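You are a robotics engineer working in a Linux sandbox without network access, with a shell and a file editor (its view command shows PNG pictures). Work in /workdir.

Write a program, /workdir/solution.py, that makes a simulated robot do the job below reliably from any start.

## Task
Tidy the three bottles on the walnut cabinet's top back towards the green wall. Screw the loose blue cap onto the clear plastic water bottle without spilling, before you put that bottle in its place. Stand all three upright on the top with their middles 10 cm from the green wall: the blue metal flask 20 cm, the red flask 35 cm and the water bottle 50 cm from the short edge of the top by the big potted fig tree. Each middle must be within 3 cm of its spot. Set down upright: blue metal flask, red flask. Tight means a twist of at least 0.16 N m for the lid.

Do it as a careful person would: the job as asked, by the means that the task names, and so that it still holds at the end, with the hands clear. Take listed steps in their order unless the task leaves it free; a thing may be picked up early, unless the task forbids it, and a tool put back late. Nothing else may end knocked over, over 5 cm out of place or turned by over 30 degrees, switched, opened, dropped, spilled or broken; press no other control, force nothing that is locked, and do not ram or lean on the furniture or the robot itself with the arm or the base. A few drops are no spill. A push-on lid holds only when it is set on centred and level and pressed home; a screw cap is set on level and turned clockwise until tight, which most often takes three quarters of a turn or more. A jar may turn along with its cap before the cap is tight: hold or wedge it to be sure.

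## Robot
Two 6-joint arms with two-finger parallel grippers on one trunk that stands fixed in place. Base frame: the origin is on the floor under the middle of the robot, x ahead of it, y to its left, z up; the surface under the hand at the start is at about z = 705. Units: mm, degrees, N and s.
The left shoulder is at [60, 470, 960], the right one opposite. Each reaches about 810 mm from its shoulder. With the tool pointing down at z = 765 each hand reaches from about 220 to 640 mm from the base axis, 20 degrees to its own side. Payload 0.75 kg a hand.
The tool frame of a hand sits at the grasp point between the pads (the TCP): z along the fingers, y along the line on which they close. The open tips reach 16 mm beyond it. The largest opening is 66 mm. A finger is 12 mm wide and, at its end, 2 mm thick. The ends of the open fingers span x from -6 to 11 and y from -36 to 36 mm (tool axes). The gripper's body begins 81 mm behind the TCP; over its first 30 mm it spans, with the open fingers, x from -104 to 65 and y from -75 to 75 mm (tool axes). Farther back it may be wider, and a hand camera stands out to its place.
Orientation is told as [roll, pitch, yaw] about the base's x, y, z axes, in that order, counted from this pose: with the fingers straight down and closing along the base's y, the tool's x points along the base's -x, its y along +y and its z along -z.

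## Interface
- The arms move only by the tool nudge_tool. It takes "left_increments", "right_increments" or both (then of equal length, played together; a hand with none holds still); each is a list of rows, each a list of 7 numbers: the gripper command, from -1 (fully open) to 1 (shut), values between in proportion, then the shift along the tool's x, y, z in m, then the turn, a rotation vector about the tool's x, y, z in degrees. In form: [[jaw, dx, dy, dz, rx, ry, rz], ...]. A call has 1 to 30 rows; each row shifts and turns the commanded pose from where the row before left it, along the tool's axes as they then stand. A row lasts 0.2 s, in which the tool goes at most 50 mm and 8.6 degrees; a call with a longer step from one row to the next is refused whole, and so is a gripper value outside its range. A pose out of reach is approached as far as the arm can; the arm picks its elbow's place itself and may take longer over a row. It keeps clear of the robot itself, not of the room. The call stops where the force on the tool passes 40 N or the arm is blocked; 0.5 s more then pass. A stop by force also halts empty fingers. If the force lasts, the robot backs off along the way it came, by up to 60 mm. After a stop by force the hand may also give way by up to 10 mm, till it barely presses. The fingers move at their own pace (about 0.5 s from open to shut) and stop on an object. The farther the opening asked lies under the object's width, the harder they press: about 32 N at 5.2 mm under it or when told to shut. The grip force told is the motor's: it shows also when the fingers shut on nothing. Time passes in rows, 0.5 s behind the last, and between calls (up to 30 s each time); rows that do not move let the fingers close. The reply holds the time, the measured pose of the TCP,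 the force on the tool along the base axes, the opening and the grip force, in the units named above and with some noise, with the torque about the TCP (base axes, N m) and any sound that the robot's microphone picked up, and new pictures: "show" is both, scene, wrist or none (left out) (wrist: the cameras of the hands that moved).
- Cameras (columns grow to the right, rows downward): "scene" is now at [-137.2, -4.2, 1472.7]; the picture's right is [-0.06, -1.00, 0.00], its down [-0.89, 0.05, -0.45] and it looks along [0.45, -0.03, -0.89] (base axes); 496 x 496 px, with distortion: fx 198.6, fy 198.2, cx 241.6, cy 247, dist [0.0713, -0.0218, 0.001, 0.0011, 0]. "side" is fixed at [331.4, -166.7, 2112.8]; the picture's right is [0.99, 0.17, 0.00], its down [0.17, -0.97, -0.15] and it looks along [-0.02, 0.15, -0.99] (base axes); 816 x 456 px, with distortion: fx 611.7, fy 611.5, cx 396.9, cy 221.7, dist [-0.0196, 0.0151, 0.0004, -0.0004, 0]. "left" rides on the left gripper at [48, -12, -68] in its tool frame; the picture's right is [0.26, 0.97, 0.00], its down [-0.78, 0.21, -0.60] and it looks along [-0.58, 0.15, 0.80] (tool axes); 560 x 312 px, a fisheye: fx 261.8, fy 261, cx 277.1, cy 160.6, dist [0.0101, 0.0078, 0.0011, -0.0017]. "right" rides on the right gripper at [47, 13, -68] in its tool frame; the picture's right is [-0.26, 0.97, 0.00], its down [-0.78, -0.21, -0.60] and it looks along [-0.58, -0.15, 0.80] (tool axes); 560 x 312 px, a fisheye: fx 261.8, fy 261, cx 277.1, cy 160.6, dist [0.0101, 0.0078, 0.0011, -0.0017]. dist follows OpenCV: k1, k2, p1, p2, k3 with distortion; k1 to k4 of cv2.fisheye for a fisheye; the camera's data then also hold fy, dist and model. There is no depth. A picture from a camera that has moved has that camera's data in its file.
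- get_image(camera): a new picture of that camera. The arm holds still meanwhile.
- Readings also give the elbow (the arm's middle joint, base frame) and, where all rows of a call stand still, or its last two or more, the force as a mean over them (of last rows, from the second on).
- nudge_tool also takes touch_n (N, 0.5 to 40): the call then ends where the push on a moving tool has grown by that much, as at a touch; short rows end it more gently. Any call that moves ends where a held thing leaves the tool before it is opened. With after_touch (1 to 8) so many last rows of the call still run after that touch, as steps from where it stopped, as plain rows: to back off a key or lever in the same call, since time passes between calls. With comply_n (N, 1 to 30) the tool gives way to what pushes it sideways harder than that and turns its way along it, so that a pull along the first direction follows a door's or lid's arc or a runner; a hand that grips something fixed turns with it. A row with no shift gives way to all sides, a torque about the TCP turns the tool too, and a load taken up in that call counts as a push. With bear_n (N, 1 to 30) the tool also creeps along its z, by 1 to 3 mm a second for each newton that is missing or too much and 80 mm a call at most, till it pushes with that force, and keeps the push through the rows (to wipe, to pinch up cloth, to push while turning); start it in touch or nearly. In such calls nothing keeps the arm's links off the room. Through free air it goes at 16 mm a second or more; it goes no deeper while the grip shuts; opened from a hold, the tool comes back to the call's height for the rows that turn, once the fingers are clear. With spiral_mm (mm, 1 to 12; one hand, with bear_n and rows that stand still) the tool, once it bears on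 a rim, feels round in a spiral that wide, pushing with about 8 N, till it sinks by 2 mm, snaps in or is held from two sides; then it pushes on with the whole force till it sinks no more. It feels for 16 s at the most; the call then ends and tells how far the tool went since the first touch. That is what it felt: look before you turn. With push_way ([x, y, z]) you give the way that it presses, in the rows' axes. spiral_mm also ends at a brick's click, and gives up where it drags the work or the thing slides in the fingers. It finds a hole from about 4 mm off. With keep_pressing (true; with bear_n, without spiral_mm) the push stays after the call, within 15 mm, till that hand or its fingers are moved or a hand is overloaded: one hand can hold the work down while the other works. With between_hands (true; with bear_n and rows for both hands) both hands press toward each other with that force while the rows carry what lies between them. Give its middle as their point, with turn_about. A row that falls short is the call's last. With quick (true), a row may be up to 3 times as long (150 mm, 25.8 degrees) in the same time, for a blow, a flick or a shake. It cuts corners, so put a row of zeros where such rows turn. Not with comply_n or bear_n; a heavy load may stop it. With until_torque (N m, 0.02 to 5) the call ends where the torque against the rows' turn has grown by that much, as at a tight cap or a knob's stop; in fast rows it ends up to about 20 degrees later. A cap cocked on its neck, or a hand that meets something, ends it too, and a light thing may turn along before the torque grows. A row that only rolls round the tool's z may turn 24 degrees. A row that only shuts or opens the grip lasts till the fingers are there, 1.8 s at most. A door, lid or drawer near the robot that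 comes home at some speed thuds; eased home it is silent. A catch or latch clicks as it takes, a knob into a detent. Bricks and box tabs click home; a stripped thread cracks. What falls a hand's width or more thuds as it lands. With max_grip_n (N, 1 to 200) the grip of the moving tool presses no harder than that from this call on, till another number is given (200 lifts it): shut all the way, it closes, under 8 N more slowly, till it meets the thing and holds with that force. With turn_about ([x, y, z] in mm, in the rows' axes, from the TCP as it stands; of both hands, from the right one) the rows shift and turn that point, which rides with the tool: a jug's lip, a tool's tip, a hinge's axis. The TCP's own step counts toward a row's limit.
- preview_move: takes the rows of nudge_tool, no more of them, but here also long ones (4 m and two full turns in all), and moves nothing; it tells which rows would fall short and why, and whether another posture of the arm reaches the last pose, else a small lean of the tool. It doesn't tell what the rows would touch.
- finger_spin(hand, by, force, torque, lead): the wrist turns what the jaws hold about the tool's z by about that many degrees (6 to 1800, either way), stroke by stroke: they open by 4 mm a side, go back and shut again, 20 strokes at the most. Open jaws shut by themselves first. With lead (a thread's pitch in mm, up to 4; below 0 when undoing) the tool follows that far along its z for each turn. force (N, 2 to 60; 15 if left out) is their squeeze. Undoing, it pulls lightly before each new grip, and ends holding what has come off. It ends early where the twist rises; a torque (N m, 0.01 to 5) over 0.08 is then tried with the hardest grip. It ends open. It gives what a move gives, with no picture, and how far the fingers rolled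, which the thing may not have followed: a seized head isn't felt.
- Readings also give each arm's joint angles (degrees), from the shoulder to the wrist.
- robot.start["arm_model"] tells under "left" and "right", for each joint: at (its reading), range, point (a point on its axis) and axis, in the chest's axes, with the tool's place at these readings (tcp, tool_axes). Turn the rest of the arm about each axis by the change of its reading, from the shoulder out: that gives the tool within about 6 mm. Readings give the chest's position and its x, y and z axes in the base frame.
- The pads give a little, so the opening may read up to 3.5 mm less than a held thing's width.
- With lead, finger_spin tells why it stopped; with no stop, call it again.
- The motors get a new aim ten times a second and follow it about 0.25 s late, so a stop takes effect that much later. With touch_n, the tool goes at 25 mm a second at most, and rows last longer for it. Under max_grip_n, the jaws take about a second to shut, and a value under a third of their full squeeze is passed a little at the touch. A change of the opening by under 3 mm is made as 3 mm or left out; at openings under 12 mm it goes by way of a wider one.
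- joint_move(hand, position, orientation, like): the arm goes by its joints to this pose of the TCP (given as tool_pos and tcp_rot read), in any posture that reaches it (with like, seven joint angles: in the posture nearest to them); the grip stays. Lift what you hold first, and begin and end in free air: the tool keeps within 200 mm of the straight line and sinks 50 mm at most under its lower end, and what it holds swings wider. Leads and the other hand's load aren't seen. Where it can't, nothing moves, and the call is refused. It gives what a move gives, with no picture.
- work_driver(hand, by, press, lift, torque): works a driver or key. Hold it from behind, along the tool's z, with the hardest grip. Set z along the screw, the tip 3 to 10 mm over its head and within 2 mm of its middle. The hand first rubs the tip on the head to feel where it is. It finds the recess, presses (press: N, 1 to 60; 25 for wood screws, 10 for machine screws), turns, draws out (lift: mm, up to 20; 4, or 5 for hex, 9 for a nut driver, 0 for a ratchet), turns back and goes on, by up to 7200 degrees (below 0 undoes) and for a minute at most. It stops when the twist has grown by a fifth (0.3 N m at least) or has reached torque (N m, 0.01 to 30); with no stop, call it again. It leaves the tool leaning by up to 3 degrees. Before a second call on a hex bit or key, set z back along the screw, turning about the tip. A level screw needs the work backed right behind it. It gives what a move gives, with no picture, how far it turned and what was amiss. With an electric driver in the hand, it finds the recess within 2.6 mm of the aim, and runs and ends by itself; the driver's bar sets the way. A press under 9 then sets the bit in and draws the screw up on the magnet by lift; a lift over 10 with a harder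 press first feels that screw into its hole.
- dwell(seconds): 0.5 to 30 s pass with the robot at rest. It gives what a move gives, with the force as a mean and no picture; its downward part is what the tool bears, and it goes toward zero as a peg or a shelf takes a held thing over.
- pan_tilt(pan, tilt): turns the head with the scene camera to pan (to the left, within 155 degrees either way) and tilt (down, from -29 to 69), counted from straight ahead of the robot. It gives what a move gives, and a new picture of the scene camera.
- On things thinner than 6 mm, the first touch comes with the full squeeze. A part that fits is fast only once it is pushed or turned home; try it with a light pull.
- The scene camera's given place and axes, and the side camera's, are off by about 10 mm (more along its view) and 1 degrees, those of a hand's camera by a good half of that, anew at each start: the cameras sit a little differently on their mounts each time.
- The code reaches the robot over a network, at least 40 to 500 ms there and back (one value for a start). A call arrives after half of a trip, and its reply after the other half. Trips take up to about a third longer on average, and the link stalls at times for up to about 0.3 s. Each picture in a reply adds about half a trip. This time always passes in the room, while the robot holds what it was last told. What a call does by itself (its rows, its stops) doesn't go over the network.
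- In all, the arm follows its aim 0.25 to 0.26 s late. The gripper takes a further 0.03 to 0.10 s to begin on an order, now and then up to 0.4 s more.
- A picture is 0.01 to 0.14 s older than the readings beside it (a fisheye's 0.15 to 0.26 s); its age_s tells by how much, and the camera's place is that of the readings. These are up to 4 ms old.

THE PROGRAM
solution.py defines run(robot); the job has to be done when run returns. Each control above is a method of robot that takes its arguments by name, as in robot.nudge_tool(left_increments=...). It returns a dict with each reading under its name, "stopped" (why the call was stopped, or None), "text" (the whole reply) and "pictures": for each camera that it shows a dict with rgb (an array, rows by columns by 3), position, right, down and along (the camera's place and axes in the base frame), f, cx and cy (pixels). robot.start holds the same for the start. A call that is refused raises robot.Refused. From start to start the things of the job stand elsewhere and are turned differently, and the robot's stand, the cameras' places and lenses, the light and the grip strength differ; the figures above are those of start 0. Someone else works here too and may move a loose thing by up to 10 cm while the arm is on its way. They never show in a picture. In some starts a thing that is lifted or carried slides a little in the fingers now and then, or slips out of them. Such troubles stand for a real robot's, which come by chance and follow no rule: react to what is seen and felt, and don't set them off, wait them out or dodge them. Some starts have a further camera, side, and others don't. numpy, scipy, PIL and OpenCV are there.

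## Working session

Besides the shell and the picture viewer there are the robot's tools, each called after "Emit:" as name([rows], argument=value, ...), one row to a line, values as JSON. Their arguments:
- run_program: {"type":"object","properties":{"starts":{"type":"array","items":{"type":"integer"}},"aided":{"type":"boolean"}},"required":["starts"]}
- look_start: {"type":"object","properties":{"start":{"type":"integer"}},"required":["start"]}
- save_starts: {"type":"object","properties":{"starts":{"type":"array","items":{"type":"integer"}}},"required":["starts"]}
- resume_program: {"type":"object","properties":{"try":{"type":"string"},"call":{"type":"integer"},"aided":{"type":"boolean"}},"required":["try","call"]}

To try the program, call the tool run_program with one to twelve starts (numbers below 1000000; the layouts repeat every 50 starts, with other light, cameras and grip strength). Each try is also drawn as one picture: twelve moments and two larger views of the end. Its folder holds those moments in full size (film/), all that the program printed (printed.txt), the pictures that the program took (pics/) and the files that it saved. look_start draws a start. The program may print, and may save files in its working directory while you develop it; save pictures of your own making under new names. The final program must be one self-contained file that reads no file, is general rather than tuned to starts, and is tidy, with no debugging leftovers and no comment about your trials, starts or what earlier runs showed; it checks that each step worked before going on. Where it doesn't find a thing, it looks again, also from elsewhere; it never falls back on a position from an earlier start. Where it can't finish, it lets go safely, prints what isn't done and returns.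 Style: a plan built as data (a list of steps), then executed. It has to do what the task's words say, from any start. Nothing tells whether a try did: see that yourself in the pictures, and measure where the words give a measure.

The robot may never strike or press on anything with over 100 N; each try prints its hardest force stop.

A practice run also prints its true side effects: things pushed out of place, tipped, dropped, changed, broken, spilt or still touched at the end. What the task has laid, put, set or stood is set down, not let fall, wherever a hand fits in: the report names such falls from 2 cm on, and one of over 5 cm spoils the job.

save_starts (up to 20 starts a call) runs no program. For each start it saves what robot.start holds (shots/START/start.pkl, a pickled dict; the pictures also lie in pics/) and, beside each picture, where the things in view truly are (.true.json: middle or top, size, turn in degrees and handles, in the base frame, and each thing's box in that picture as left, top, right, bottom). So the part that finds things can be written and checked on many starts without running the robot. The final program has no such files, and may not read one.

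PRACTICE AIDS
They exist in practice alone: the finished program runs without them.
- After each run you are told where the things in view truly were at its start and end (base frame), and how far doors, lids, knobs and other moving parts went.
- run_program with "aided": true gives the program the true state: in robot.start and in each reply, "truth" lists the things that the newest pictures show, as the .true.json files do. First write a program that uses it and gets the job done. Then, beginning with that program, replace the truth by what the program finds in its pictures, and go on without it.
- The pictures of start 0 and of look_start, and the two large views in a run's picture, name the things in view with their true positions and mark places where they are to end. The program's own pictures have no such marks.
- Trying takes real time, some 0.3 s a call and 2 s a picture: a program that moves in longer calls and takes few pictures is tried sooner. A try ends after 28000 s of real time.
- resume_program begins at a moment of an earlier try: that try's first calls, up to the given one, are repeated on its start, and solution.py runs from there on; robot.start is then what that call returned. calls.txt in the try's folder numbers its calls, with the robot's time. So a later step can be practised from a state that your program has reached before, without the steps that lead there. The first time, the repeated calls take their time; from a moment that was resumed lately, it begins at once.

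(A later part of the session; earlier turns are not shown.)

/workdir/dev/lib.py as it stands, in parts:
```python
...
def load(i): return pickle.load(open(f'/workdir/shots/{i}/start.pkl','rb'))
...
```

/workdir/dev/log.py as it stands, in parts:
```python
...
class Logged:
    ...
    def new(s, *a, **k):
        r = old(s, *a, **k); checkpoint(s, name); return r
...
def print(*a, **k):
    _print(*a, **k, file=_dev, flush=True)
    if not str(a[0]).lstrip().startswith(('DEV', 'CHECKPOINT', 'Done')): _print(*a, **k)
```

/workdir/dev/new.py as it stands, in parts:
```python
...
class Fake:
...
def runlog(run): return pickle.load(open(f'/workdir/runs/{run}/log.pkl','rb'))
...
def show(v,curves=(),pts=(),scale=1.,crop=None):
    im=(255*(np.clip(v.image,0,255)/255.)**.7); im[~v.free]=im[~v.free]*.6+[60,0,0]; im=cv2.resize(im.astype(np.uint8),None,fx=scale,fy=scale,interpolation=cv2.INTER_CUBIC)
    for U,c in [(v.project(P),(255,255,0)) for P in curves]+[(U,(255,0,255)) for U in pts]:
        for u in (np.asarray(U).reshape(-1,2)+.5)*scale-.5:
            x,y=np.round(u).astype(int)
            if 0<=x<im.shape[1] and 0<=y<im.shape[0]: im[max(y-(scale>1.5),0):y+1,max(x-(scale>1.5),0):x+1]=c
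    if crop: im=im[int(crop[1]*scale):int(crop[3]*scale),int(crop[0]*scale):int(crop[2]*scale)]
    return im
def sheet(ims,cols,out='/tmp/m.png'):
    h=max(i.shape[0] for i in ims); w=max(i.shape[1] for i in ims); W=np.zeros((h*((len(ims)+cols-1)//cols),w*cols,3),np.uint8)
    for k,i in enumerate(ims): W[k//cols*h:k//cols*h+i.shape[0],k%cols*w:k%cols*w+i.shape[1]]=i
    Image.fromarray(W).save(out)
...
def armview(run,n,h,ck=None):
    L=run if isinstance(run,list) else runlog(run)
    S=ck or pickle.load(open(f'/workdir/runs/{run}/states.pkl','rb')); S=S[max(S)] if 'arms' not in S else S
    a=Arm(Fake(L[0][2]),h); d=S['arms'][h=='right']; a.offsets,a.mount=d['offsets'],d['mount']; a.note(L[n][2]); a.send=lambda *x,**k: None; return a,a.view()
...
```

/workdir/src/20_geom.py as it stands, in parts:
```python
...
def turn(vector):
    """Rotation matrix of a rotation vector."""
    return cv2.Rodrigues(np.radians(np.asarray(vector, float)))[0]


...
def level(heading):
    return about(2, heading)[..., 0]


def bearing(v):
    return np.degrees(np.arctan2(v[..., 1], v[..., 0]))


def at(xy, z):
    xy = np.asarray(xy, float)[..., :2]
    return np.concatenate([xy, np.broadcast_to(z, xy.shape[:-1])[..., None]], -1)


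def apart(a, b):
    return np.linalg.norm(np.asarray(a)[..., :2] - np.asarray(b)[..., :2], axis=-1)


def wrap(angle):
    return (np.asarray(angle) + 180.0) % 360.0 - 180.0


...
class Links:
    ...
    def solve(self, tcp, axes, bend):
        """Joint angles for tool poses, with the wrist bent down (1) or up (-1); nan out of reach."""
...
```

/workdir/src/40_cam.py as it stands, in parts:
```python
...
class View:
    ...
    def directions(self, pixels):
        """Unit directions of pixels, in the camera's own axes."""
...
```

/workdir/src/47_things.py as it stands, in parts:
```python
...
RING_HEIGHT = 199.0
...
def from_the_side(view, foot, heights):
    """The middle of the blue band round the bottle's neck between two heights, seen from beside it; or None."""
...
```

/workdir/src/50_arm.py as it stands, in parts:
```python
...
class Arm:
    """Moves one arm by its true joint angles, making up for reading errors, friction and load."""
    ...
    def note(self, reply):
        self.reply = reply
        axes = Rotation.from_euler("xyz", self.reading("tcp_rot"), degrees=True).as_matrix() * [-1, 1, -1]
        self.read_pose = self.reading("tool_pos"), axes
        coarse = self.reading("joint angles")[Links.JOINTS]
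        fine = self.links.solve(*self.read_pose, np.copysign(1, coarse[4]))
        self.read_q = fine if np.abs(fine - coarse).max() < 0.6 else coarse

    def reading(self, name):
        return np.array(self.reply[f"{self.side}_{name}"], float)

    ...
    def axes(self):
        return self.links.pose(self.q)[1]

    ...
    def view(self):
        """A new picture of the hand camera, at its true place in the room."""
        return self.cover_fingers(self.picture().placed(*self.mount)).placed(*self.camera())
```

```bash
cd /workdir; cat > /tmp/a.py <<'E'
exec(open('/workdir/dev/new.py').read())
np.set_printoptions(precision=2,suppress=True,linewidth=200)
L=runlog('030_start10')
a=Arm(Fake(L[0][2]),'left'); cmd=a.read_pose; prev=a.read_q
for n,(name,k,r) in enumerate(L[:200]):
    if name!='nudge_tool' or 'left_increments' not in k: continue
    qs=[]
    for row in k['left_increments']:
        cmd=cmd[0]+cmd[1]@np.array(row[1:4])*1000, cmd[1]@turn(row[4:]); 
        q=a.links.solve(*cmd,1)
        if abs(q[3])>90: q=a.links.solve(*cmd,-1)
        qs.append(q)
    a.note(r); qs=np.array(qs); bad='out of reach' in r['text']
    if len(qs)>4 or bad: print(n,len(qs),a.read_q,(qs[-1]-a.read_q))
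    if n==162: print(qs[8:16])
    if bad or r['stopped']: cmd=a.read_pose
E
python3 /tmp/a.py | tail -70
```

```text
55 5 [61.96 25.41 80.9  -4.87 44.89 -3.1 ] [-0.13 -0.36 -0.43  0.74  0.13 -0.71]
60 5 [61.76 26.25 81.02 -3.87 43.74 -4.19] [-0.05 -0.68 -0.04  0.02  0.02  0.12]
61 5 [61.8  26.26 82.35 -4.23 42.37 -4.08] [-0.09 -0.26 -0.26  0.27 -0.17 -0.03]
62 6 [61.74 27.13 83.34 -4.2  40.59 -4.26] [-0.05 -0.45 -0.31  0.3  -0.02 -0.04]
63 5 [61.89 27.45 84.59 -4.27 38.86 -3.8 ] [-0.19 -0.16 -0.7   0.4   0.19 -0.27]
64 5 [61.59 28.38 84.96 -4.11 37.86 -4.07] [ 0.07 -0.3  -0.4   0.17 -0.23  0.03]
65 5 [61.61 29.11 85.71 -3.9  36.07 -4.3 ] [ 0.12 -0.31 -0.39  0.12 -0.03 -0.01]
66 5 [61.65 29.1  86.34 -3.98 35.32 -4.51] [ 0.04 -0.47  0.43  0.2  -0.53 -0.03]
67 6 [61.9  28.88 88.39 -4.59 33.6  -3.73] [-0.15 -0.48  0.15  0.73 -0.29 -0.57]
68 5 [61.64 28.73 90.16 -3.78 31.94 -4.21] [ 0.09 -0.5  -0.09  0.05  0.04  0.12]
71 6 [61.63 27.22 88.58 -4.38 33.75 -4.04] [-0.07 -0.84  0.01  0.73 -0.28 -0.54]
72 5 [61.54 27.39 89.11 -3.47 34.4  -4.82] [ 0.   -0.94 -0.34 -0.04 -0.7   0.12]
74 9 [56.07 32.14 80.55 -3.7  37.81 -4.45] [ 0.13 -0.67 -0.51 -0.11 -0.41  0.1 ]
76 9 [51.33 38.96 68.68 -4.36 43.13 -3.9 ] [ 0.11 -0.92 -0.33  0.27 -0.51 -0.14]
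78 6 [49.69 42.18 62.78 -4.15 46.02 -4.08] [ 0.05 -0.9  -0.36 -0.03 -0.66  0.07]
85 8 [49.88 43.74 63.26 -4.41 42.94 -3.22] [ 0.06 -1.1   0.03 -0.04  0.18 -0.19]
86 6 [49.9  43.89 62.92 -4.28 43.29 -3.68] [ 0.06 -0.9   0.72 -0.13 -0.87  0.48]
89 7 [49.82 42.97 60.02 -3.85 47.5  -4.3 ] [ 0.08 -1.07  0.71 -0.15 -0.35  0.23]
90 6 [49.77 40.22 54.95 -4.01 55.25 -3.95] [ 0.13 -0.47  0.12 -0.04 -0.32 -0.04]
91 18 [  2.44 -37.95 117.06   4.98  96.74 -61.12] [ 2.13  0.71  0.29 -1.05 -0.16  2.12]
96 26 [ 60.94  31.7   90.76 -37.97 -30.44  24.47] [-0.04 -0.88  0.74  1.24 -0.72 -1.14]
99 9 [ 60.72  40.49  93.06 -30.52 -40.14  15.03] [ 0.19 -0.77 -0.25  0.18  0.04  0.24]
102 5 [ 60.67  41.28  93.16 -29.9  -41.28  14.47] [ 0.08 -0.21 -0.33  0.01 -0.2   0.33]
103 5 [ 60.44  43.43  92.71 -29.73 -42.92  13.87] [ 0.1  -0.48 -0.35  0.11  0.11  0.35]
104 5 [ 60.27  45.42  91.85 -29.58 -43.84  13.54] [ 0.07 -0.69 -0.04  0.22 -0.14  0.14]
105 5 [ 60.2   47.02  91.   -28.94 -44.69  12.85] [-0.07 -0.51  0.28 -0.16 -0.51  0.24]
106 5 [ 59.93  48.93  90.67 -29.02 -46.06  12.38] [-0.04 -0.53  0.05  0.13 -0.4   0.24]
107 5 [ 59.44  50.61  90.21 -29.13 -47.53  11.85] [ 0.22 -0.28 -0.3   0.15 -0.05  0.33]
118 7 [ 59.68  47.01  91.37 -30.9  -45.23  14.11] [ 0.17 -0.32 -0.32  0.33 -0.12 -0.06]
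119 10 [ 59.68  31.6   90.65 -40.91 -31.19  27.14] [ 0.14 -0.51  0.12  1.01 -0.42 -0.83]
120 26 [  2.47 -37.67 117.07   5.23  96.73 -60.79] [ 2.19  0.55  0.03 -1.04 -0.17  1.84]
125 26 [ 61.58  31.01  92.2  -27.26 -29.2   15.45] [ 0.26 -0.57 -0.07  0.84 -0.13 -0.32]
128 9 [ 61.78  39.98  93.27 -22.49 -38.72   9.64] [ 0.05 -0.57  0.18  0.81 -0.28 -0.39]
130 7 [ 61.7   37.19  93.7  -22.   -36.75   9.46] [ 0.16 -0.87 -0.37  0.01  0.46  0.49]
131 6 [ 61.81  31.06  92.6  -25.96 -29.66  14.34] [ 0.06 -0.49 -0.51  0.55  0.07 -0.18]
132 25 [  2.72 -37.58 116.9    5.09  96.77 -60.75] [ 1.89  0.35  0.1  -0.92  0.07  1.92]
137 25 [ 61.66  30.44  92.97 -27.16 -29.4   15.58] [ 0.13 -0.11 -0.94  0.72  0.36 -0.33]
140 9 [ 61.69  39.91  93.39 -22.03 -38.63   9.35] [ 0.08 -0.6  -0.04  0.33 -0.09  0.03]
142 7 [ 61.63  36.63  93.36 -23.47 -35.21  11.34] [ 0.15 -0.45 -0.1   0.66 -0.44 -0.48]
143 6 [ 61.61  30.77  92.34 -27.36 -29.33  15.64] [ 0.17 -0.32 -0.39  1.11  0.17 -0.63]
144 25 [  2.43 -38.18 117.37   5.42  97.47 -61.19] [ 2.21  1.07 -0.42 -0.97 -0.68  2.09]
149 25 [ 61.94  30.85  92.38 -26.12 -29.12  14.55] [-0.12 -0.4  -0.4  -0.05  0.01  0.43]
152 9 [ 61.48  40.01  93.07 -22.23 -38.63   9.52] [ 0.33 -0.59  0.23  0.8  -0.15 -0.42]
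155 7 [ 61.66  37.14  93.16 -22.87 -35.43  10.37] [ 0.19 -0.84  0.08  0.52 -0.26 -0.17]
156 6 [ 61.64  30.48  93.14 -26.   -29.75  14.01] [ 0.21  0.02 -1.19  0.14  0.52  0.45]
157 25 [  1.69 -37.39 117.93   5.37  96.68 -62.06] [ 3.02  0.34 -1.08 -1.15  0.24  3.26]
162 25 [ 60.6 -15.9 114.7   9.7   1.8  -9.5] [  1.29  46.41 -22.81 -36.1  -30.77  24.78]
[[ 48.13 -19.18 114.59   1.56  31.26 -13.25]
 [ 53.12 -17.29 114.36   1.11  24.26  -8.01]
 [ 57.94 -15.46 114.14   0.66  17.5   -2.95]
 [ 60.99 -14.3  114.     0.38  10.53   0.26]
 [ 60.87 -15.4  114.69   0.48   3.15  -0.04]
 [ 60.87 -15.4  114.69   0.48  -4.24  -0.04]
 [ 60.87 -15.4  114.69   0.48 -11.63  -0.04]
 [ 61.07 -10.42 112.07  -1.89 -16.05   1.55]]
163 19 [  4.07 -38.46 118.79   5.94  95.86 -59.21] [ 0.65  1.4  -1.94 -1.72  1.06  0.41]
168 25 [ 61.81  31.19  90.18 -26.86 -28.9   15.43] [ 0.07 -0.68  1.71  0.46 -0.07 -0.15]
171 9 [ 61.88  40.82  91.42 -21.   -38.21   8.69] [ 0.   -1.34  1.78 -0.65 -0.44  0.72]
175 5 [ 61.54  42.2   91.45 -21.63 -40.29   8.72] [ 0.22 -1.18  1.9  -0.07 -0.14  0.16]
176 7 [ 61.58  39.15  90.92 -22.7  -36.7   10.3 ] [-0.   -1.38  1.29 -0.1  -0.85 -0.02]
177 7 [ 61.68  32.11  89.2  -25.92 -29.69  13.95] [-0.07 -0.94  2.08 -0.43 -0.83  0.68]
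178 25 [  4.79 -39.75 120.85   4.99  95.12 -57.87] [-0.24  1.92 -2.5  -1.48  1.17 -0.58]
183 25 [ 61.96  30.35  91.98 -26.47 -29.71  14.82] [-0.23 -0.61  1.42 -0.65  0.11  0.82]
186 9 [ 61.33  39.82  92.57 -22.55 -39.1    9.9 ] [ 0.4  -1.11  2.13  0.18 -0.17 -0.15]
190 5 [ 61.76  41.95  92.56 -21.5  -40.69   8.37] [ 0.01 -1.19  2.21 -0.18 -0.4   0.31]
191 7 [ 61.86  38.78  93.32 -22.58 -37.62   9.7 ] [-0.01 -1.45  1.   -0.01 -0.65  0.12]
192 7 [ 61.67  31.78  90.79 -26.41 -30.26  14.39] [ 0.18 -1.51  2.11  0.04 -0.28  0.15]
193 25 [ 61.2 -15.9 117.2   7.1  -1.   -7.1] [-56.56 -22.2    1.6   -3.38  97.38 -51.54]
194 19 [  2.49 -38.75 119.38   4.85  96.47 -60.64] [ 2.15  0.64 -0.59 -1.13 -0.09  1.99]
199 25 [ 61.54  30.    93.36 -27.65 -29.1   16.03] [ 0.28 -0.53  0.48  0.75 -0.4  -0.6 ]
```

```bash
cd /workdir; cat > /tmp/a.py <<'E'
exec(open('/workdir/dev/new.py').read())
np.set_printoptions(precision=2,suppress=True,linewidth=200)
import glob
from scipy.optimize import least_squares
def data(L,side,upto):
    a=Arm(Fake(L[0][2]),side); cmd=a.read_pose; D=[]; start=a.read_pose; rot0=a.reading('tcp_rot'); last=a.read_q
    for n,(name,k,r) in enumerate(L[:upto]):
        if name!='nudge_tool' or side+'_increments' not in k: continue
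        rows=k[side+'_increments']
        for row in rows: cmd=cmd[0]+cmd[1]@np.array(row[1:4])*1000, cmd[1]@turn(row[4:])
        a.note(r)
        if 'out of reach' in r['text'] or r['stopped']: break
        if len(rows)>4 and len(rows)<30 and rows[-1][0]<0.9:
            way=-np.sign(a.links.solve(*cmd,np.sign(a.read_q[4]))-a.links.solve(cmd[0]-cmd[1]@turn(rows[-1][4:]).T@np.array(rows[-1][1:4])*1000,cmd[1]@turn(rows[-1][4:]).T,np.sign(a.read_q[4])))
            D.append((cmd[0],cmd[1],a.read_q,way,n))
    return a,start,rot0,[np.array(c) for c in zip(*D)]
for run in sorted(glob.glob('/workdir/runs/029_*')+glob.glob('/workdir/runs/030_*')):
    run=run.split('/')[-1]; L=runlog(run)
    for side in ('left','right'):
        a,start,rot0,(P,R,Q,W,N)=data(L,side,None)
        def res(x,use=1):
            T=turn(x[3:6]*use); q=a.links.solve((P-start[0])@T.T+start[0]+x[:3]*use,T@R,np.sign(Q[:,4]))
            return np.r_[(np.nan_to_num(q-Q-x[6:12]*[0,1,1,0,1,0]-W*x[12:18])/[.15,.4,.4,.3,.3,.3]).ravel(),x*.01]
        s0=least_squares(res,np.zeros(18),args=(0,),loss='soft_l1'); s1=least_squares(res,np.zeros(18),loss='soft_l1')
        sd=lambda s: (s.fun[:-18].reshape(-1,6)*[.15,.4,.4,.3,.3,.3]).std(0)
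        print(run,side[0],len(P),'rot0',rot0,'D',s1.x[:6],'mean',s1.x[[7,8,10]],'fr',s1.x[12:],'\n       ',sd(s0),sd(s1))
E
python3 /tmp/a.py
```

```text
Traceback (most recent call last):
  File "/tmp/a.py", line 24, in <module>
    s0=least_squares(res,np.zeros(18),args=(0,),loss='soft_l1'); s1=least_squares(res,np.zeros(18),loss='soft_l1')
  File "/tmp/a.py", line 22, in res
    T=turn(x[3:6]*use); q=a.links.solve((P-start[0])@T.T+start[0]+x[:3]*use,T@R,np.sign(Q[:,4]))
                          ~~~~~~~~~~~~~^^^^^^^^^^^^^^^^^^^^^^^^^^^^^^^^^^^^^^^^^^^^^^^^^^^^^^^^^
  File "/workdir/src/20_geom.py", line 114, in solve
    self.sense * bearing(bend * m[..., 2]),
                         ~~~~~^~~~~~~~~~~
ValueError: operands could not be broadcast together with shapes (65,) (65,3) 
```

```bash
cd /workdir; python3 - <<'E'
s=open('/tmp/a.py').read()
s=s.replace("q=a.links.solve((P-start[0])@T.T+start[0]+x[:3]*use,T@R,np.sign(Q[:,4]))","q=np.where(Q[:,4:5]>0,*[a.links.solve((P-start[0])@T.T+start[0]+x[:3]*use,T@R,b) for b in (1,-1)])")
open('/tmp/a.py','w').write(s)
E
python3 /tmp/a.py
```

```text
029_start1 l 65 rot0 [ 0.5  0.4 -0.1] D [-0.91  0.13  5.67 -0.85 -0.62  0.03] mean [-0.9  -0.3  -0.11] fr [-0.02 -0.06  0.06 -0.07  0.07 -0.08] 
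        [0.46 0.46 0.3  0.49 0.26 0.58] [0.17 0.46 0.21 0.31 0.24 0.4 ]
029_start1 r 38 rot0 [-0.5  0.3  0.1] D [-0.63  0.24  7.94  0.99 -0.67 -0.07] mean [-0.87 -0.52  0.18] fr [ 0.05 -0.38  0.03  0.02  0.1   0.01] 
        [0.56 0.45 0.43 0.44 0.37 0.56] [0.16 0.47 0.36 0.19 0.35 0.25]
029_start2 l 50 rot0 [0.4 0.4 0. ] D [-0.19  0.75  4.86 -0.53 -0.59  0.1 ] mean [-0.43 -0.26 -0.19] fr [-0.01 -0.21 -0.   -0.13  0.13 -0.08] 
        [0.38 0.5  0.2  0.57 0.21 0.65] [0.26 0.51 0.19 0.38 0.21 0.5 ]
029_start2 r 51 rot0 [-0.4  0.   0. ] D [-0.55 -0.7  13.11  1.31 -0.84  0.01] mean [-0.8  -0.49  0.01] fr [ 0.01 -0.21 -0.03  0.01 -0.03 -0.04] 
        [0.79 0.33 0.32 0.64 0.28 0.79] [0.14 0.41 0.26 0.25 0.22 0.23]
029_start4 l 80 rot0 [0.5 0.4 0. ] D [ 0.52 -0.26  6.6  -0.87 -0.77 -0.08] mean [-0.87 -0.24 -0.31] fr [-0.01 -0.09  0.01 -0.02 -0.   -0.12] 
        [0.44 0.37 0.3  0.59 0.25 0.61] [0.2  0.39 0.29 0.32 0.22 0.39]
029_start4 r 111 rot0 [-0.5  0.3  0.1] D [ 0.18  0.32  5.25  0.85 -0.76  0.11] mean [-1.48 -0.56  0.09] fr [-0.    0.01  0.02 -0.05 -0.01 -0.04] 
        [0.36 0.73 0.58 0.41 0.32 0.45] [0.16 0.69 0.42 0.29 0.31 0.35]
029_start5 l 50 rot0 [ 0.5  0.6 -0.1] D [ 0.14 -1.23  7.63 -0.65 -0.9  -0.02] mean [-0.87 -0.41 -0.08] fr [-0.06 -0.22  0.07 -0.    0.05 -0.06] 
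        [0.26 0.53 0.24 0.57 0.22 0.7 ] [0.11 0.5  0.17 0.28 0.15 0.37]
029_start5 r 39 rot0 [-0.7  0.3  0. ] D [-0.2  -1.14  9.02  1.09 -0.57  0.1 ] mean [-0.69 -0.47  0.09] fr [-0.03 -0.35 -0.07  0.01  0.1  -0.13] 
        [0.64 0.34 0.27 0.49 0.25 0.61] [0.14 0.41 0.25 0.22 0.23 0.24]
029_start6 l 74 rot0 [0.6 0.4 0. ] D [-0.11  1.72  5.06 -0.8  -0.48  0.08] mean [-1.14 -0.3  -0.16] fr [ 0.01 -0.17  0.07 -0.04  0.06 -0.04] 
        [0.45 0.49 0.26 0.45 0.22 0.56] [0.14 0.53 0.27 0.27 0.2  0.32]
029_start6 r 58 rot0 [-0.5  0.4  0.1] D [-0.11 -0.98 10.55  1.04 -0.69 -0.08] mean [-0.84 -0.41  0.09] fr [-0.04 -0.27 -0.01 -0.04  0.02 -0.07] 
        [0.65 0.38 0.25 0.49 0.27 0.61] [0.14 0.45 0.26 0.23 0.24 0.29]
029_start7 l 66 rot0 [0.5 0.4 0. ] D [ 1.69  1.33  6.86 -0.85 -0.99 -0.19] mean [-1.1  -0.17 -0.38] fr [-0.11 -0.08  0.05 -0.1   0.03 -0.1 ] 
        [0.62 0.47 0.31 0.88 0.25 1.09] [0.29 0.53 0.23 0.41 0.22 0.56]
029_start7 r 17 rot0 [-0.6  0.5  0.1] D [-0.92 -0.9   8.47  0.91 -0.71 -0.1 ] mean [-0.81 -0.16 -0.09] fr [-0.02 -0.35 -0.04  0.04  0.13 -0.08] 
        [0.64 0.38 0.26 0.53 0.23 0.62] [0.15 0.41 0.25 0.18 0.26 0.2 ]
030_start10 l 53 rot0 [ 0.4  0.4 -0.1] D [ 0.25  0.5   8.59 -0.93 -0.85 -0.03] mean [-1.19 -0.44 -0.07] fr [-0.01 -0.12  0.   -0.04  0.02 -0.17] 
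        [0.73 0.5  0.39 0.59 0.29 0.79] [0.3  0.58 0.38 0.34 0.3  0.44]
030_start10 r 49 rot0 [-0.5  0.5  0. ] D [ 0.83  0.99 10.04  0.99 -1.16  0.09] mean [-1.28 -0.54 -0.02] fr [ 0.01 -0.17 -0.06  0.14 -0.02 -0.08] 
        [0.55 0.71 0.56 0.5  0.34 0.63] [0.29 0.68 0.35 0.27 0.27 0.38]
030_start11 l 64 rot0 [0.6 0.5 0. ] D [ 0.61 -0.02  8.5  -1.03 -0.83  0.05] mean [-0.87 -0.39 -0.11] fr [-0.02 -0.21  0.03 -0.03  0.01  0.04] 
        [0.49 0.47 0.28 0.71 0.2  0.85] [0.16 0.48 0.17 0.36 0.16 0.43]
030_start11 r 39 rot0 [-0.4  0.4  0.1] D [-0.76 -1.01  6.53  0.73 -0.64 -0.1 ] mean [-0.79 -0.3   0.05] fr [-0.02 -0.26  0.    0.08  0.06 -0.06] 
        [0.42 0.54 0.29 0.39 0.24 0.4 ] [0.11 0.55 0.27 0.22 0.23 0.24]
030_start12 l 64 rot0 [0.6 0.3 0. ] D [ 0.52  0.33  5.48 -0.8  -0.47  0.13] mean [-0.91 -0.29 -0.24] fr [-0.04 -0.06  0.04 -0.05 -0.03 -0.04] 
        [0.34 0.47 0.32 0.41 0.25 0.48] [0.18 0.49 0.26 0.31 0.22 0.41]
030_start12 r 41 rot0 [-0.6  0.5  0.1] D [-0.19 -0.71  7.9   0.9  -0.81 -0.1 ] mean [-0.74 -0.58  0.13] fr [-0.03 -0.35 -0.04 -0.03  0.08 -0.03] 
        [0.52 0.56 0.47 0.51 0.41 0.59] [0.18 0.58 0.41 0.32 0.39 0.32]
030_start13 l 79 rot0 [0.6 0.4 0. ] D [ 0.29  1.04  6.77 -0.89 -0.7  -0.08] mean [-1.04 -0.33 -0.38] fr [ 0.   -0.05  0.1  -0.03  0.04 -0.12] 
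        [0.44 0.4  0.17 0.62 0.22 0.62] [0.16 0.48 0.16 0.33 0.17 0.38]
030_start13 r 30 rot0 [-0.5  0.1  0. ] D [-0.98 -1.66  8.53  1.02 -0.66  0.03] mean [-1.1  -0.44  0.17] fr [ 0.01 -0.2  -0.1   0.05  0.12 -0.04] 
        [0.71 0.47 0.46 0.47 0.47 0.66] [0.12 0.56 0.45 0.22 0.44 0.21]
030_start8 l 51 rot0 [ 0.5  0.4 -0.1] D [-0.69 -0.26  8.93 -0.92 -0.87  0.01] mean [-1.06 -0.39 -0.12] fr [-0.03 -0.08  0.04  0.01  0.06  0.03] 
        [0.5  0.48 0.24 0.67 0.21 0.65] [0.19 0.49 0.22 0.29 0.2  0.34]
030_start8 r 38 rot0 [-0.5  0.4  0.1] D [-1.28 -0.61  6.51  0.78 -0.59 -0.06] mean [-0.87 -0.36  0.12] fr [-0.02 -0.29 -0.02 -0.02  0.06  0.01] 
        [0.48 0.44 0.47 0.42 0.33 0.47] [0.14 0.47 0.41 0.24 0.3  0.26]
030_start9 l 64 rot0 [0.3 0.5 0. ] D [-0.89 -0.22  5.13 -0.54 -0.74 -0.08] mean [-0.84 -0.41 -0.09] fr [-0.04 -0.25  0.09  0.02  0.07 -0.08] 
        [0.28 0.53 0.31 0.54 0.25 0.58] [0.18 0.52 0.22 0.33 0.19 0.42]
030_start9 r 47 rot0 [-0.6  0.3  0. ] D [ 0.02 -0.41  8.61  1.18 -0.56  0.01] mean [-0.9  -0.19 -0.13] fr [-0.   -0.28 -0.01 -0.03  0.01 -0.04] 
        [0.68 0.5  0.44 0.52 0.37 0.62] [0.18 0.52 0.31 0.26 0.34 0.28]
```

```bash
cd /workdir; python3 - <<'E'
s=open('/tmp/a.py').read()
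s=s[:s.index("        print(run")]+'''        x=s1.x; q0=a.links.solve(*start,1); d=a.links.solve(start[0]+x[:3],turn(x[3:6])@start[1],1)-q0
        print(run,side[0],d, x[[7,8,10]]); ALL.append(np.r_[d,x[[7,8,10]]])
print(np.mean(ALL,0),np.std(ALL,0))
'''
s=s.replace("def data","ALL=[]\ndef data")
open('/tmp/b.py','w').write(s)
E
python3 /tmp/b.py
```

```text
029_start1 l [ 0.06 -0.84  0.04  0.07 -0.25  0.08] [-0.9  -0.3  -0.11]
029_start1 r [ 0.04 -0.94 -0.22  0.1  -0.03  0.11] [-0.87 -0.52  0.18]
029_start2 l [-0.09 -0.65 -0.12  0.04 -0.03  0.01] [-0.43 -0.26 -0.19]
029_start2 r [-0.   -1.23 -0.33  0.03  0.01 -0.01] [-0.8  -0.49  0.01]
029_start4 l [-0.01 -0.76 -0.19 -0.05 -0.21 -0.08] [-0.87 -0.24 -0.31]
029_start4 r [ 0.03 -0.64 -0.14 -0.04 -0.35 -0.08] [-1.48 -0.56  0.09]
029_start5 l [ 0.13 -0.68 -0.51 -0.01  0.08  0.11] [-0.87 -0.41 -0.08]
029_start5 r [-0.07 -0.93 -0.35  0.04  0.05 -0.17] [-0.69 -0.47  0.09]
029_start6 l [-0.23 -0.8   0.06  0.14 -0.18 -0.13] [-1.14 -0.3  -0.16]
029_start6 r [-0.1  -1.1  -0.32  0.08  0.18 -0.01] [-0.84 -0.41  0.09]
029_start7 l [-0.19 -0.95  0.01 -0.23 -0.34 -0.37] [-1.1  -0.17 -0.38]
029_start7 r [ 0.02 -1.14  0.09 -0.01 -0.11  0.12] [-0.81 -0.16 -0.09]
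030_start10 l [-0.03 -1.   -0.23 -0.08 -0.03 -0.06] [-1.19 -0.44 -0.07]
030_start10 r [ 0.04 -0.89 -0.68 -0.04  0.04 -0.05] [-1.28 -0.54 -0.02]
030_start11 l [-0.05 -0.91 -0.28 -0.02 -0.14 -0.  ] [-0.87 -0.39 -0.11]
030_start11 r [ 0.01 -0.73 -0.29 -0.03  0.05  0.1 ] [-0.79 -0.3   0.05]
030_start12 l [-0.09 -0.51 -0.37 -0.01 -0.04  0.04] [-0.91 -0.29 -0.24]
030_start12 r [-0.01 -0.9  -0.27 -0.06 -0.05  0.09] [-0.74 -0.58  0.13]
030_start13 l [-0.14 -0.8  -0.24  0.03 -0.1  -0.22] [-1.04 -0.33 -0.38]
030_start13 r [ 0.04 -1.15  0.02 -0.07 -0.08  0.  ] [-1.1  -0.44  0.17]
030_start8 l [ 0.14 -1.   -0.26 -0.11 -0.    0.16] [-1.06 -0.39 -0.12]
030_start8 r [ 0.06 -0.85 -0.13  0.05  0.    0.12] [-0.87 -0.36  0.12]
030_start9 l [ 0.14 -0.57 -0.34 -0.03 -0.01  0.06] [-0.84 -0.41 -0.09]
030_start9 r [-0.05 -0.95 -0.13  0.06 -0.22 -0.06] [-0.9  -0.19 -0.13]
[-0.01 -0.87 -0.22 -0.01 -0.07 -0.01 -0.93 -0.37 -0.06] [0.09 0.18 0.18 0.08 0.13 0.12 0.21 0.12 0.16]
```

```bash
cd /workdir; for r in runs/025_start3 runs/026_start{16,24} runs/029_* runs/030_*; do f=$r/dev.txt; [ -f $f ] || f=$r/printed.txt; echo == $r $(grep -o "screwed.*" $f | cut -c1-20); grep -o -E "DEV (hover|  peck|  landed).*" $f | cut -c5-150;  grep "DEV twist" $f | sed -n '1p;4p;$p' | cut -c5-; done
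```

```text
== runs/025_start3 screwed 275.0 0.5628
hover #158 [366.8 -81.1 704.6] offset [0. 0. 0.] drift [0. 0. 0.] at [ -0.1   0.3 216. ]
  peck [ -0.2   0.3 208.4] [-2.   0.2 -1.6]
  peck [  0.2   0.6 204.7] [0.9 2.8 1.2]
twist q6 -134.9 lag 0.25 Mz 0.06 Fz 0.4 [366.9 -80.2 909.2]
twist q6 -89.7 lag 0.25 Mz 0.05 Fz 2.7 [367.4 -80.  908.7]
twist q6 122.8 lag 2.65 Mz 0.65 Fz -3.7 [367.6 -81.5 906.5]
== runs/026_start16 screwed 275.0 0.5323
hover #158 [ 396.  -130.8  702. ] offset [0. 0. 0.] drift [0. 0. 0.] at [  0.7  -0.3 215.1]
  peck [ -0.1   1.4 213.4] [6.3 6.7 1.7]
  peck [  0.1   0.1 207. ] [6.  7.1 5.1]
twist q6 -135.3 lag 0.62 Mz 0.02 Fz 1.0 [ 396.2 -130.2  908.9]
twist q6 -90.0 lag 0.43 Mz 0.04 Fz 1.8 [ 396.4 -130.   908.5]
twist q6 122.9 lag 2.42 Mz 0.63 Fz 3.7 [ 397.3 -131.5  905.8]
== runs/026_start24 screwed 275.0 0.4504
hover #177 [ 418.5 -179.9  704.8] offset [0. 0. 0.] drift [0. 0. 0.] at [ -0.1  -0.4 216. ]
  peck [  0.9   0.  212.4] [-2.6 -2.8  0. ]
  peck [ -0.1   0.3 205.8] [-3.9 -4.1 -2.7]
twist q6 -134.8 lag -0.11 Mz 0.11 Fz 2.0 [ 418.5 -179.4  910.5]
twist q6 -90.2 lag 0.30 Mz 0.09 Fz 7.4 [ 418.9 -179.5  909.8]
twist q6 123.1 lag 1.90 Mz 0.56 Fz -2.8 [ 418.8 -180.6  907.8]
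== runs/029_start1 screwed 280.0 0.4082
hover #172 [345.3 -51.5 703.9] offset [0. 0. 0.] drift [0. 0. 0.] at [ -0.1  -0.2 216.4]
  peck [  0.7   0.2 209.7] [ 0.8  1.5 -0.5]
  peck [  0.4   0.6 205.8] [-4.4 -6.7 -2.9]
twist q6 -135.0 lag 0.26 Mz 0.03 Fz 2.0 [345.7 -50.4 909.3]
twist q6 -90.2 lag 0.53 Mz 0.09 Fz 1.5 [345.8 -50.2 909.1]
twist q6 128.2 lag 1.91 Mz 0.47 Fz 5.3 [345.3 -50.6 906.5]
== runs/029_start2 screwed 275.0 0.4556
hover #167 [ 367.1 -117.7  705.3] offset [0. 0. 0.] drift [0. 0. 0.] at [  0.1   0.2 215.8]
  peck [  3.9  -1.9 211.5] [6.2 7.6 5.5]
  peck [  2.2   0.7 210.4] [1.2 0.8 7.8]
  landed #170 [1.8 0.6 0. ] [ 0.3 -1.1 18.4] [ 367.7 -117.5  705.3]
hover #181 [ 366.7 -117.5  704.3] offset [0. 0. 0.] drift [0.9 0.3 0. ] at [  0.2  -0.2 216.5]
  peck [ -1.8   1.3 212.9] [ 6.5 10.3  5.1]
  peck [  2.3  -0.4 212.1] [-1.3 -1.8  6.9]
  landed #184 [ 0.9 -0.7  0. ] [-0.2 -1.  19. ] [ 368.  -117.2  704.3]
hover #193 [ 366.8 -117.7  703.3] offset [-0.5  0.5  0. ] drift [ 1.4 -0.   0. ] at [ -2.    0.3 216. ]
  peck [ -0.6  -0.1 213.3] [5.9 8.1 6.1]
  peck [ -0.7   0.4 212.1] [1.9 1.8 4.9]
  landed #196 [-3.1 -0.3  0. ] [-0.8 -1.1 19.9] [ 368.  -116.8  703.3]
hover #205 [ 366.5 -117.8  702.3] offset [-0.5  0.5  0. ] drift [ 0.1 -0.4  0. ] at [ -0.7   1.  215.9]
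  peck [ -0.    0.8 209.4] [4.9 6.4 1.4]
  peck [ -0.4   1.1 206.2] [ 8.4 10.1  7.3]
twist q6 -135.3 lag 0.58 Mz 0.02 Fz 3.6 [ 366.3 -116.1  908.4]
twist q6 -90.2 lag 0.63 Mz 0.09 Fz -1.0 [ 366.9 -115.2  907.9]
twist q6 123.3 lag 2.27 Mz 0.50 Fz 2.0 [ 365.9 -120.5  905.7]
== runs/029_start4 screwed 275.0 0.4330
hover #211 [327.3 -58.5 705.2] offset [0. 0. 0.] drift [0. 0. 0.] at [  0.1  -0.7 215.7]
  peck [  1.1   0.8 207.6] [ 6.3 10.4  1.4]
  peck [  1.    1.3 205.9] [3.6 8.3 3.8]
twist q6 -135.0 lag 0.36 Mz 0.11 Fz 7.8 [328.5 -57.1 910.9]
twist q6 -89.7 lag 0.17 Mz 0.08 Fz 2.8 [328.7 -57.8 910.5]
twist q6 123.3 lag 2.09 Mz 0.49 Fz 0.9 [328.1 -58.3 908.2]
== runs/029_start5 screwed 275.0 0.6104
hover #126 [ 376.7 -102.7  704.4] offset [0. 0. 0.] drift [0. 0. 0.] at [  0.7  -0.2 215.8]
  peck [  1.9   1.1 213.2] [ 8.5 10.5  9.3]
  peck [  2.5   1.4 213. ] [0.3 0.1 6.2]
  landed #129 [1.9 1.4 0. ] [-2.6 -1.  18.7] [ 377.4 -102.6  704.4]
hover #137 [ 376.5 -102.8  704.5] offset [0. 0. 0.] drift [0.9 0.7 0. ] at [ -0.5  -0.7 216.1]
  peck [  0.6  -0.1 213.3] [5.2 7.9 5.2]
  peck [  0.4   0.2 207.1] [12.1 14.6  7.6]
twist q6 -135.0 lag 0.33 Mz 0.05 Fz 5.2 [ 377.2 -102.1  911.3]
twist q6 -100.4 lag 0.64 Mz 0.08 Fz 5.3 [ 377.3 -102.   911. ]
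twist q6 122.8 lag 2.85 Mz 0.71 Fz -3.0 [ 377.1 -104.9  908.5]
== runs/029_start6 screwed 275.0 0.4527
hover #216 [ 421.7 -139.1  703. ] offset [0. 0. 0.] drift [0. 0. 0.] at [  0.5  -1.3 215.5]
  peck [ -1.1   2.1 211.9] [6.8 7.  4.6]
  peck [  0.2   0.4 205.6] [-4.7 -2.6 -3.1]
twist q6 -134.7 lag 0.14 Mz 0.10 Fz 4.2 [ 422.1 -138.6  908.5]
twist q6 -99.9 lag 0.43 Mz 0.09 Fz 5.8 [ 422.3 -138.5  908.3]
twist q6 123.1 lag 2.32 Mz 0.49 Fz -2.3 [ 422.1 -139.8  905.9]
== runs/029_start7 screwed 275.0 0.4525
hover #191 [350.1 -51.5 707.7] offset [0. 0. 0.] drift [0. 0. 0.] at [  0.2  -0.1 216.3]
  peck [  1.5   1.4 203.7] [12.8 17.4  5.3]
  peck [  1.3   1.  203.5] [2.4 5.5 3.6]
twist q6 -135.2 lag 0.13 Mz 0.10 Fz 6.5 [351.5 -50.2 911. ]
twist q6 -90.1 lag 0.04 Mz 0.14 Fz 10.9 [350.7 -50.4 910.8]
twist q6 123.0 lag 1.86 Mz 0.57 Fz 5.3 [351.3 -51.8 908.2]
== runs/030_start10 screwed 280.0 0.4356
hover #251 [ 341.8 -110.8  702.9] offset [0. 0. 0.] drift [0. 0. 0.] at [ -0.7  -0.5 214.6]
  peck [ -0.1   0.3 209.5] [2.3 4.2 0.5]
  peck [ -0.1   0.4 204.3] [6.7 9.2 4.5]
twist q6 -134.6 lag 0.48 Mz 0.05 Fz -2.2 [ 341.6 -110.3  907.2]
twist q6 -89.2 lag 0.19 Mz 0.09 Fz -2.7 [ 341.7 -110.4  906.6]
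twist q6 129.0 lag 2.32 Mz 0.45 Fz 1.9 [ 340.9 -110.6  904.2]
== runs/030_start11 screwed 275.0 0.6016
hover #166 [378.7 -93.5 704.5] offset [0. 0. 0.] drift [0. 0. 0.] at [  0.8  -0.2 216.5]
  peck [  0.4   1.  205.3] [8.2 6.9 1.3]
  peck [  0.2   0.8 205.2] [4.7 5.6 6.4]
twist q6 -135.5 lag 0.57 Mz 0.06 Fz 6.7 [379.  -92.6 909.6]
twist q6 -110.6 lag 0.66 Mz 0.10 Fz 8.4 [379.5 -92.2 909.1]
twist q6 122.5 lag 2.68 Mz 0.72 Fz 2.9 [379.  -93.7 906.8]
== runs/030_start12 screwed 475.0 0.4961
hover #170 [367.5 -81.8 705.2] offset [0. 0. 0.] drift [0. 0. 0.] at [  1.2   1.8 219. ]
  peck [  2.7  -1.4 209.6] [3.9 4.  4.6]
  peck [  3.7  -0.3 209.4] [ 5.9  5.3 12. ]
twist q6 -136.5 lag 0.69 Mz 0.11 Fz 14.4 [372.6 -81.8 914.7]
twist q6 -111.0 lag 0.18 Mz 0.08 Fz 7.9 [372.2 -82.4 914.6]
twist q6 3.0 lag 2.18 Mz 0.60 Fz 8.8 [369.3 -81.1 902.3]
== runs/030_start13 screwed 595.0 0.4742
hover #130 [367.9 -90.1 705.5] offset [0. 0. 0.] drift [0. 0. 0.] at [  0.5   0.2 215.9]
  peck [  1.9  -0.4 209. ] [4.6 4.9 1.1]
  peck [  2.7   0.6 209. ] [7.6 8.7 8.2]
twist q6 -135.0 lag 0.29 Mz 0.04 Fz 5.4 [371.7 -89.7 914.5]
twist q6 -90.0 lag 0.09 Mz 0.01 Fz 11.5 [373.6 -90.1 914.6]
twist q6 128.2 lag 2.27 Mz 0.54 Fz 2.6 [367.8 -89.5 904.6]
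== runs/030_start8 screwed 275.0 0.4750
hover #123 [ 421.7 -138.5  705.4] offset [0. 0. 0.] drift [0. 0. 0.] at [  0.6  -0.8 216.4]
  peck [  1.1   0.5 211.2] [-2.8 -2.5  0.4]
  peck [  0.7   0.6 204.8] [-8.1 -6.1 -1.8]
twist q6 -135.2 lag 0.63 Mz 0.13 Fz -0.4 [ 422.3 -138.   910.2]
twist q6 -120.4 lag 0.83 Mz 0.10 Fz -2.4 [ 422.2 -138.   910.1]
twist q6 123.3 lag 2.11 Mz 0.57 Fz 3.1 [ 422.2 -138.9  907.3]
== runs/030_start9 screwed 280.0 0.4203
hover #167 [407.3 -98.6 705.8] offset [0. 0. 0.] drift [0. 0. 0.] at [ -0.7   0.8 215.5]
  peck [  1.7  -0.9 210.7] [-0.8  0.3 -0.5]
  peck [ -0.1   2.2 209.9] [11.  14.   8.7]
  landed #170 [0.1 2.1 0. ] [-0.2 -0.6 19. ] [407.6 -98.5 705.8]
hover #180 [407.  -98.5 704.9] offset [0. 0. 0.] drift [0. 1. 0.] at [ -0.3  -0.7 216.2]
  peck [ -0.6  -0.7 210.5] [-6.3 -6.7 -4.2]
  peck [  0.    0.1 204.9] [10.3 10.8  4.2]
twist q6 -135.7 lag 0.51 Mz 0.01 Fz -2.0 [407.  -98.4 909.7]
twist q6 -90.7 lag 0.62 Mz 0.09 Fz 1.5 [407.2 -98.  909. ]
twist q6 127.8 lag 2.11 Mz 0.46 Fz 1.3 [407.7 -99.2 906.6]
```

```bash
cd /workdir; cat > /tmp/a.py <<'E'
exec(open('/workdir/dev/new.py').read())
import re,glob,os
np.set_printoptions(precision=1,suppress=True,linewidth=200)
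D=[]
for run in sorted(glob.glob('/workdir/runs/02[569]_*')+glob.glob('/workdir/runs/030_*')):
    f=run+'/dev.txt' if os.path.exists(run+'/dev.txt') else run+'/printed.txt'; T=open(f).read(); run=run.split('/')[-1]
    ms=re.findall(r'side foot #(\d+) (None|\[.*?\]) \[(.*?)\]',T)
    if not ms: continue
    L=runlog(run); S=pickle.load(open(f'/workdir/runs/{run}/states.pkl','rb')); S=S[max(S)]
    for n,got,xy in ms:
        n=int(n)-1
        if 'left' not in L[n][2]['pictures']: continue
        a,v=armview(L,n,'left',S); D.append((run,n,v.__dict__,np.r_[np.array(xy.split(),float),S['room'][0][2]]))
pickle.dump(D,open('/tmp/side.pkl','wb')); print(len(D))
E
python3 /tmp/a.py; cat > /tmp/b.py <<'E'
exec(open('/workdir/dev/new.py').read())
np.set_printoptions(precision=1,suppress=True,linewidth=200)
def side2(view, foot, heights):
    rows, columns = np.nonzero(view.colours["ring"] & view.free)
    rays = view.directions(np.stack([columns, rows], -1)) @ view.axes.T
    ahead, distance = bearing(foot - view.eye), apart(foot, view.eye)
    headings = wrap(bearing(rays) - ahead)
    rise = view.eye[2] - foot[2] + (distance - 8) * rays[:, 2] / np.linalg.norm(rays[:, :2], axis=1)
    near = (np.abs(np.radians(headings)) * distance < 40) & (np.abs(rise - RING_HEIGHT) < 9)
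    if near.sum() < 60: return None
    blueness = np.log((view.image[rows, columns, 2]+4) / (view.image[rows, columns, 1]+4))
    mask = np.zeros(view.free.shape, bool); mask[rows, columns] = near & (blueness > 0.5 * np.percentile(blueness[near], 80))
    patch = ndimage.label(ndimage.binary_opening(mask, np.ones((5, 5))))[0][rows, columns]
    headings = headings[patch == np.bincount(patch[patch>0],minlength=2)[1:].argmax()+1]
    first, last = np.percentile(headings, [0.5, 99.5])
    width = 2 * distance * np.sin(np.radians(last - first) / 2)
    return len(headings), round(width,1), round(np.percentile(blueness[near], 80),2),at(view.eye + distance * level(ahead + (first + last) / 2), foot[2])-foot, mask
ims=[]
for run,n,d,foot in pickle.load(open('/tmp/side.pkl','rb')):
    v=object.__new__(View); v.__dict__=d; f=from_the_side(v,foot,(190,208)); r=side2(v,foot,None); print(run,n,None if f is None else f-foot, r[:4])
    im=show(v); im[r[4]]=im[r[4]]*.5+[127,127,0]; ims.append(im[:150,150:450])
sheet(ims,5)
E
python3 /tmp/b.py
```

```text
25
DEV side 1855 30.7; 025_start3 116 [4.9 5.  0. ] (1656, np.float64(29.8), np.float32(0.57), array([4.9, 5. , 0. ]))
DEV side 1999 29.4; 026_start1 192 [0.1 0.1 0. ] (1807, np.float64(28.7), np.float32(0.6), array([0.1, 0.1, 0. ]))
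DEV side 1963 29.1; 026_start1 204 [-0.2 -0.1  0. ] (1764, np.float64(28.1), np.float32(0.6), array([-0.2, -0.1,  0. ]))
DEV side 2001 29.2; 026_start1 216 [-0.2 -0.1  0. ] (1812, np.float64(28.6), np.float32(0.59), array([-0.3, -0.2,  0. ]))
DEV side 2549 29.6; 026_start16 120 [ -8.1 -10.9   0. ] (2355, np.float64(29.1), np.float32(0.57), array([ -8.1, -10.9,   0. ]))
DEV side 1834 30.8; 026_start24 138 [4.  3.8 0. ] (1623, np.float64(29.9), np.float32(0.6), array([4. , 3.8, 0. ]))
DEV side 2021 29.6; 029_start1 129 [-1.9 -1.2  0. ] (1795, np.float64(28.3), np.float32(0.6), array([-2.1, -1.3,  0. ]))
DEV side 1732 29.1; 029_start2 127 [-1.1 -1.2  0. ] (1456, np.float64(28.3), np.float32(0.63), array([-1.1, -1.1,  0. ]))
DEV side 1165 31.4; 029_start4 169 [1.9 1.  0. ] (966, np.float64(29.8), np.float32(0.67), array([2. , 1.1, 0. ]))
DEV side 3271 30.0; 029_start5 86 [2.3 3.4 0. ] (2901, np.float64(29.4), np.float32(0.67), array([2.3, 3.5, 0. ]))
DEV side 1508 31.4; 029_start6 122 [-0.7 -1.2  0. ] (1315, np.float64(30.6), np.float32(0.62), array([-0.8, -1.3,  0. ]))
DEV side 1591 31.3; 029_start6 178 [-0.1 -0.2  0. ] (1404, np.float64(30.5), np.float32(0.61), array([-0.1, -0.2,  0. ]))
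DEV side 2492 32.1; 029_start7 151 [-0.6 -0.4  0. ] (2222, np.float64(31.2), np.float32(0.64), array([-0.6, -0.4,  0. ]))
DEV side 2053 33.8; 030_start10 101 [9.  3.8 0. ] (1599, np.float64(32.6), np.float32(0.69), array([9. , 3.9, 0. ]))
DEV side 2153 40.8; 030_start10 129 None (1572, np.float64(32.7), np.float32(0.69), array([-0., -0.,  0.]))
DEV side 2225 41.2; 030_start10 141 None (1576, np.float64(32.7), np.float32(0.67), array([-0.1, -0.1,  0. ]))
DEV side 2439 40.2; 030_start10 154 None (1669, np.float64(32.9), np.float32(0.69), array([-0.2, -0.1,  0. ]))
DEV side 1579 33.9; 030_start10 174 [-0.2 -0.1  0. ] (1251, np.float64(32.4), np.float32(0.68), array([-0.1, -0. ,  0. ]))
DEV side 1412 33.3; 030_start10 189 [0. 0. 0.] (1098, np.float64(32.2), np.float32(0.66), array([-0., -0.,  0.]))
DEV side 1703 33.8; 030_start10 208 [-0.1 -0.   0. ] (1334, np.float64(32.4), np.float32(0.68), array([0.1, 0.1, 0. ]))
DEV side 1799 30.5; 030_start11 130 [-0.9 -1.   0. ] (1599, np.float64(29.6), np.float32(0.6), array([-0.9, -1. ,  0. ]))
DEV side 1385 30.6; 030_start12 128 [1.  0.8 0. ] (1233, np.float64(29.8), np.float32(0.59), array([1. , 0.8, 0. ]))
DEV side 487 30.7; 030_start13 93 [2.5 2.1 0. ] (133, np.float64(5.6), np.float32(0.62), array([11.1, 10.9,  0. ]))
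DEV side 2709 30.2; 030_start8 83 [4.  1.7 0. ] (2428, np.float64(29.4), np.float32(0.63), array([3.9, 1.7, 0. ]))
DEV side 1637 27.8; 030_start9 126 [5.6 1.5 0. ] (1477, np.float64(27.5), np.float32(0.58), array([5.5, 1.5, 0. ]))
```

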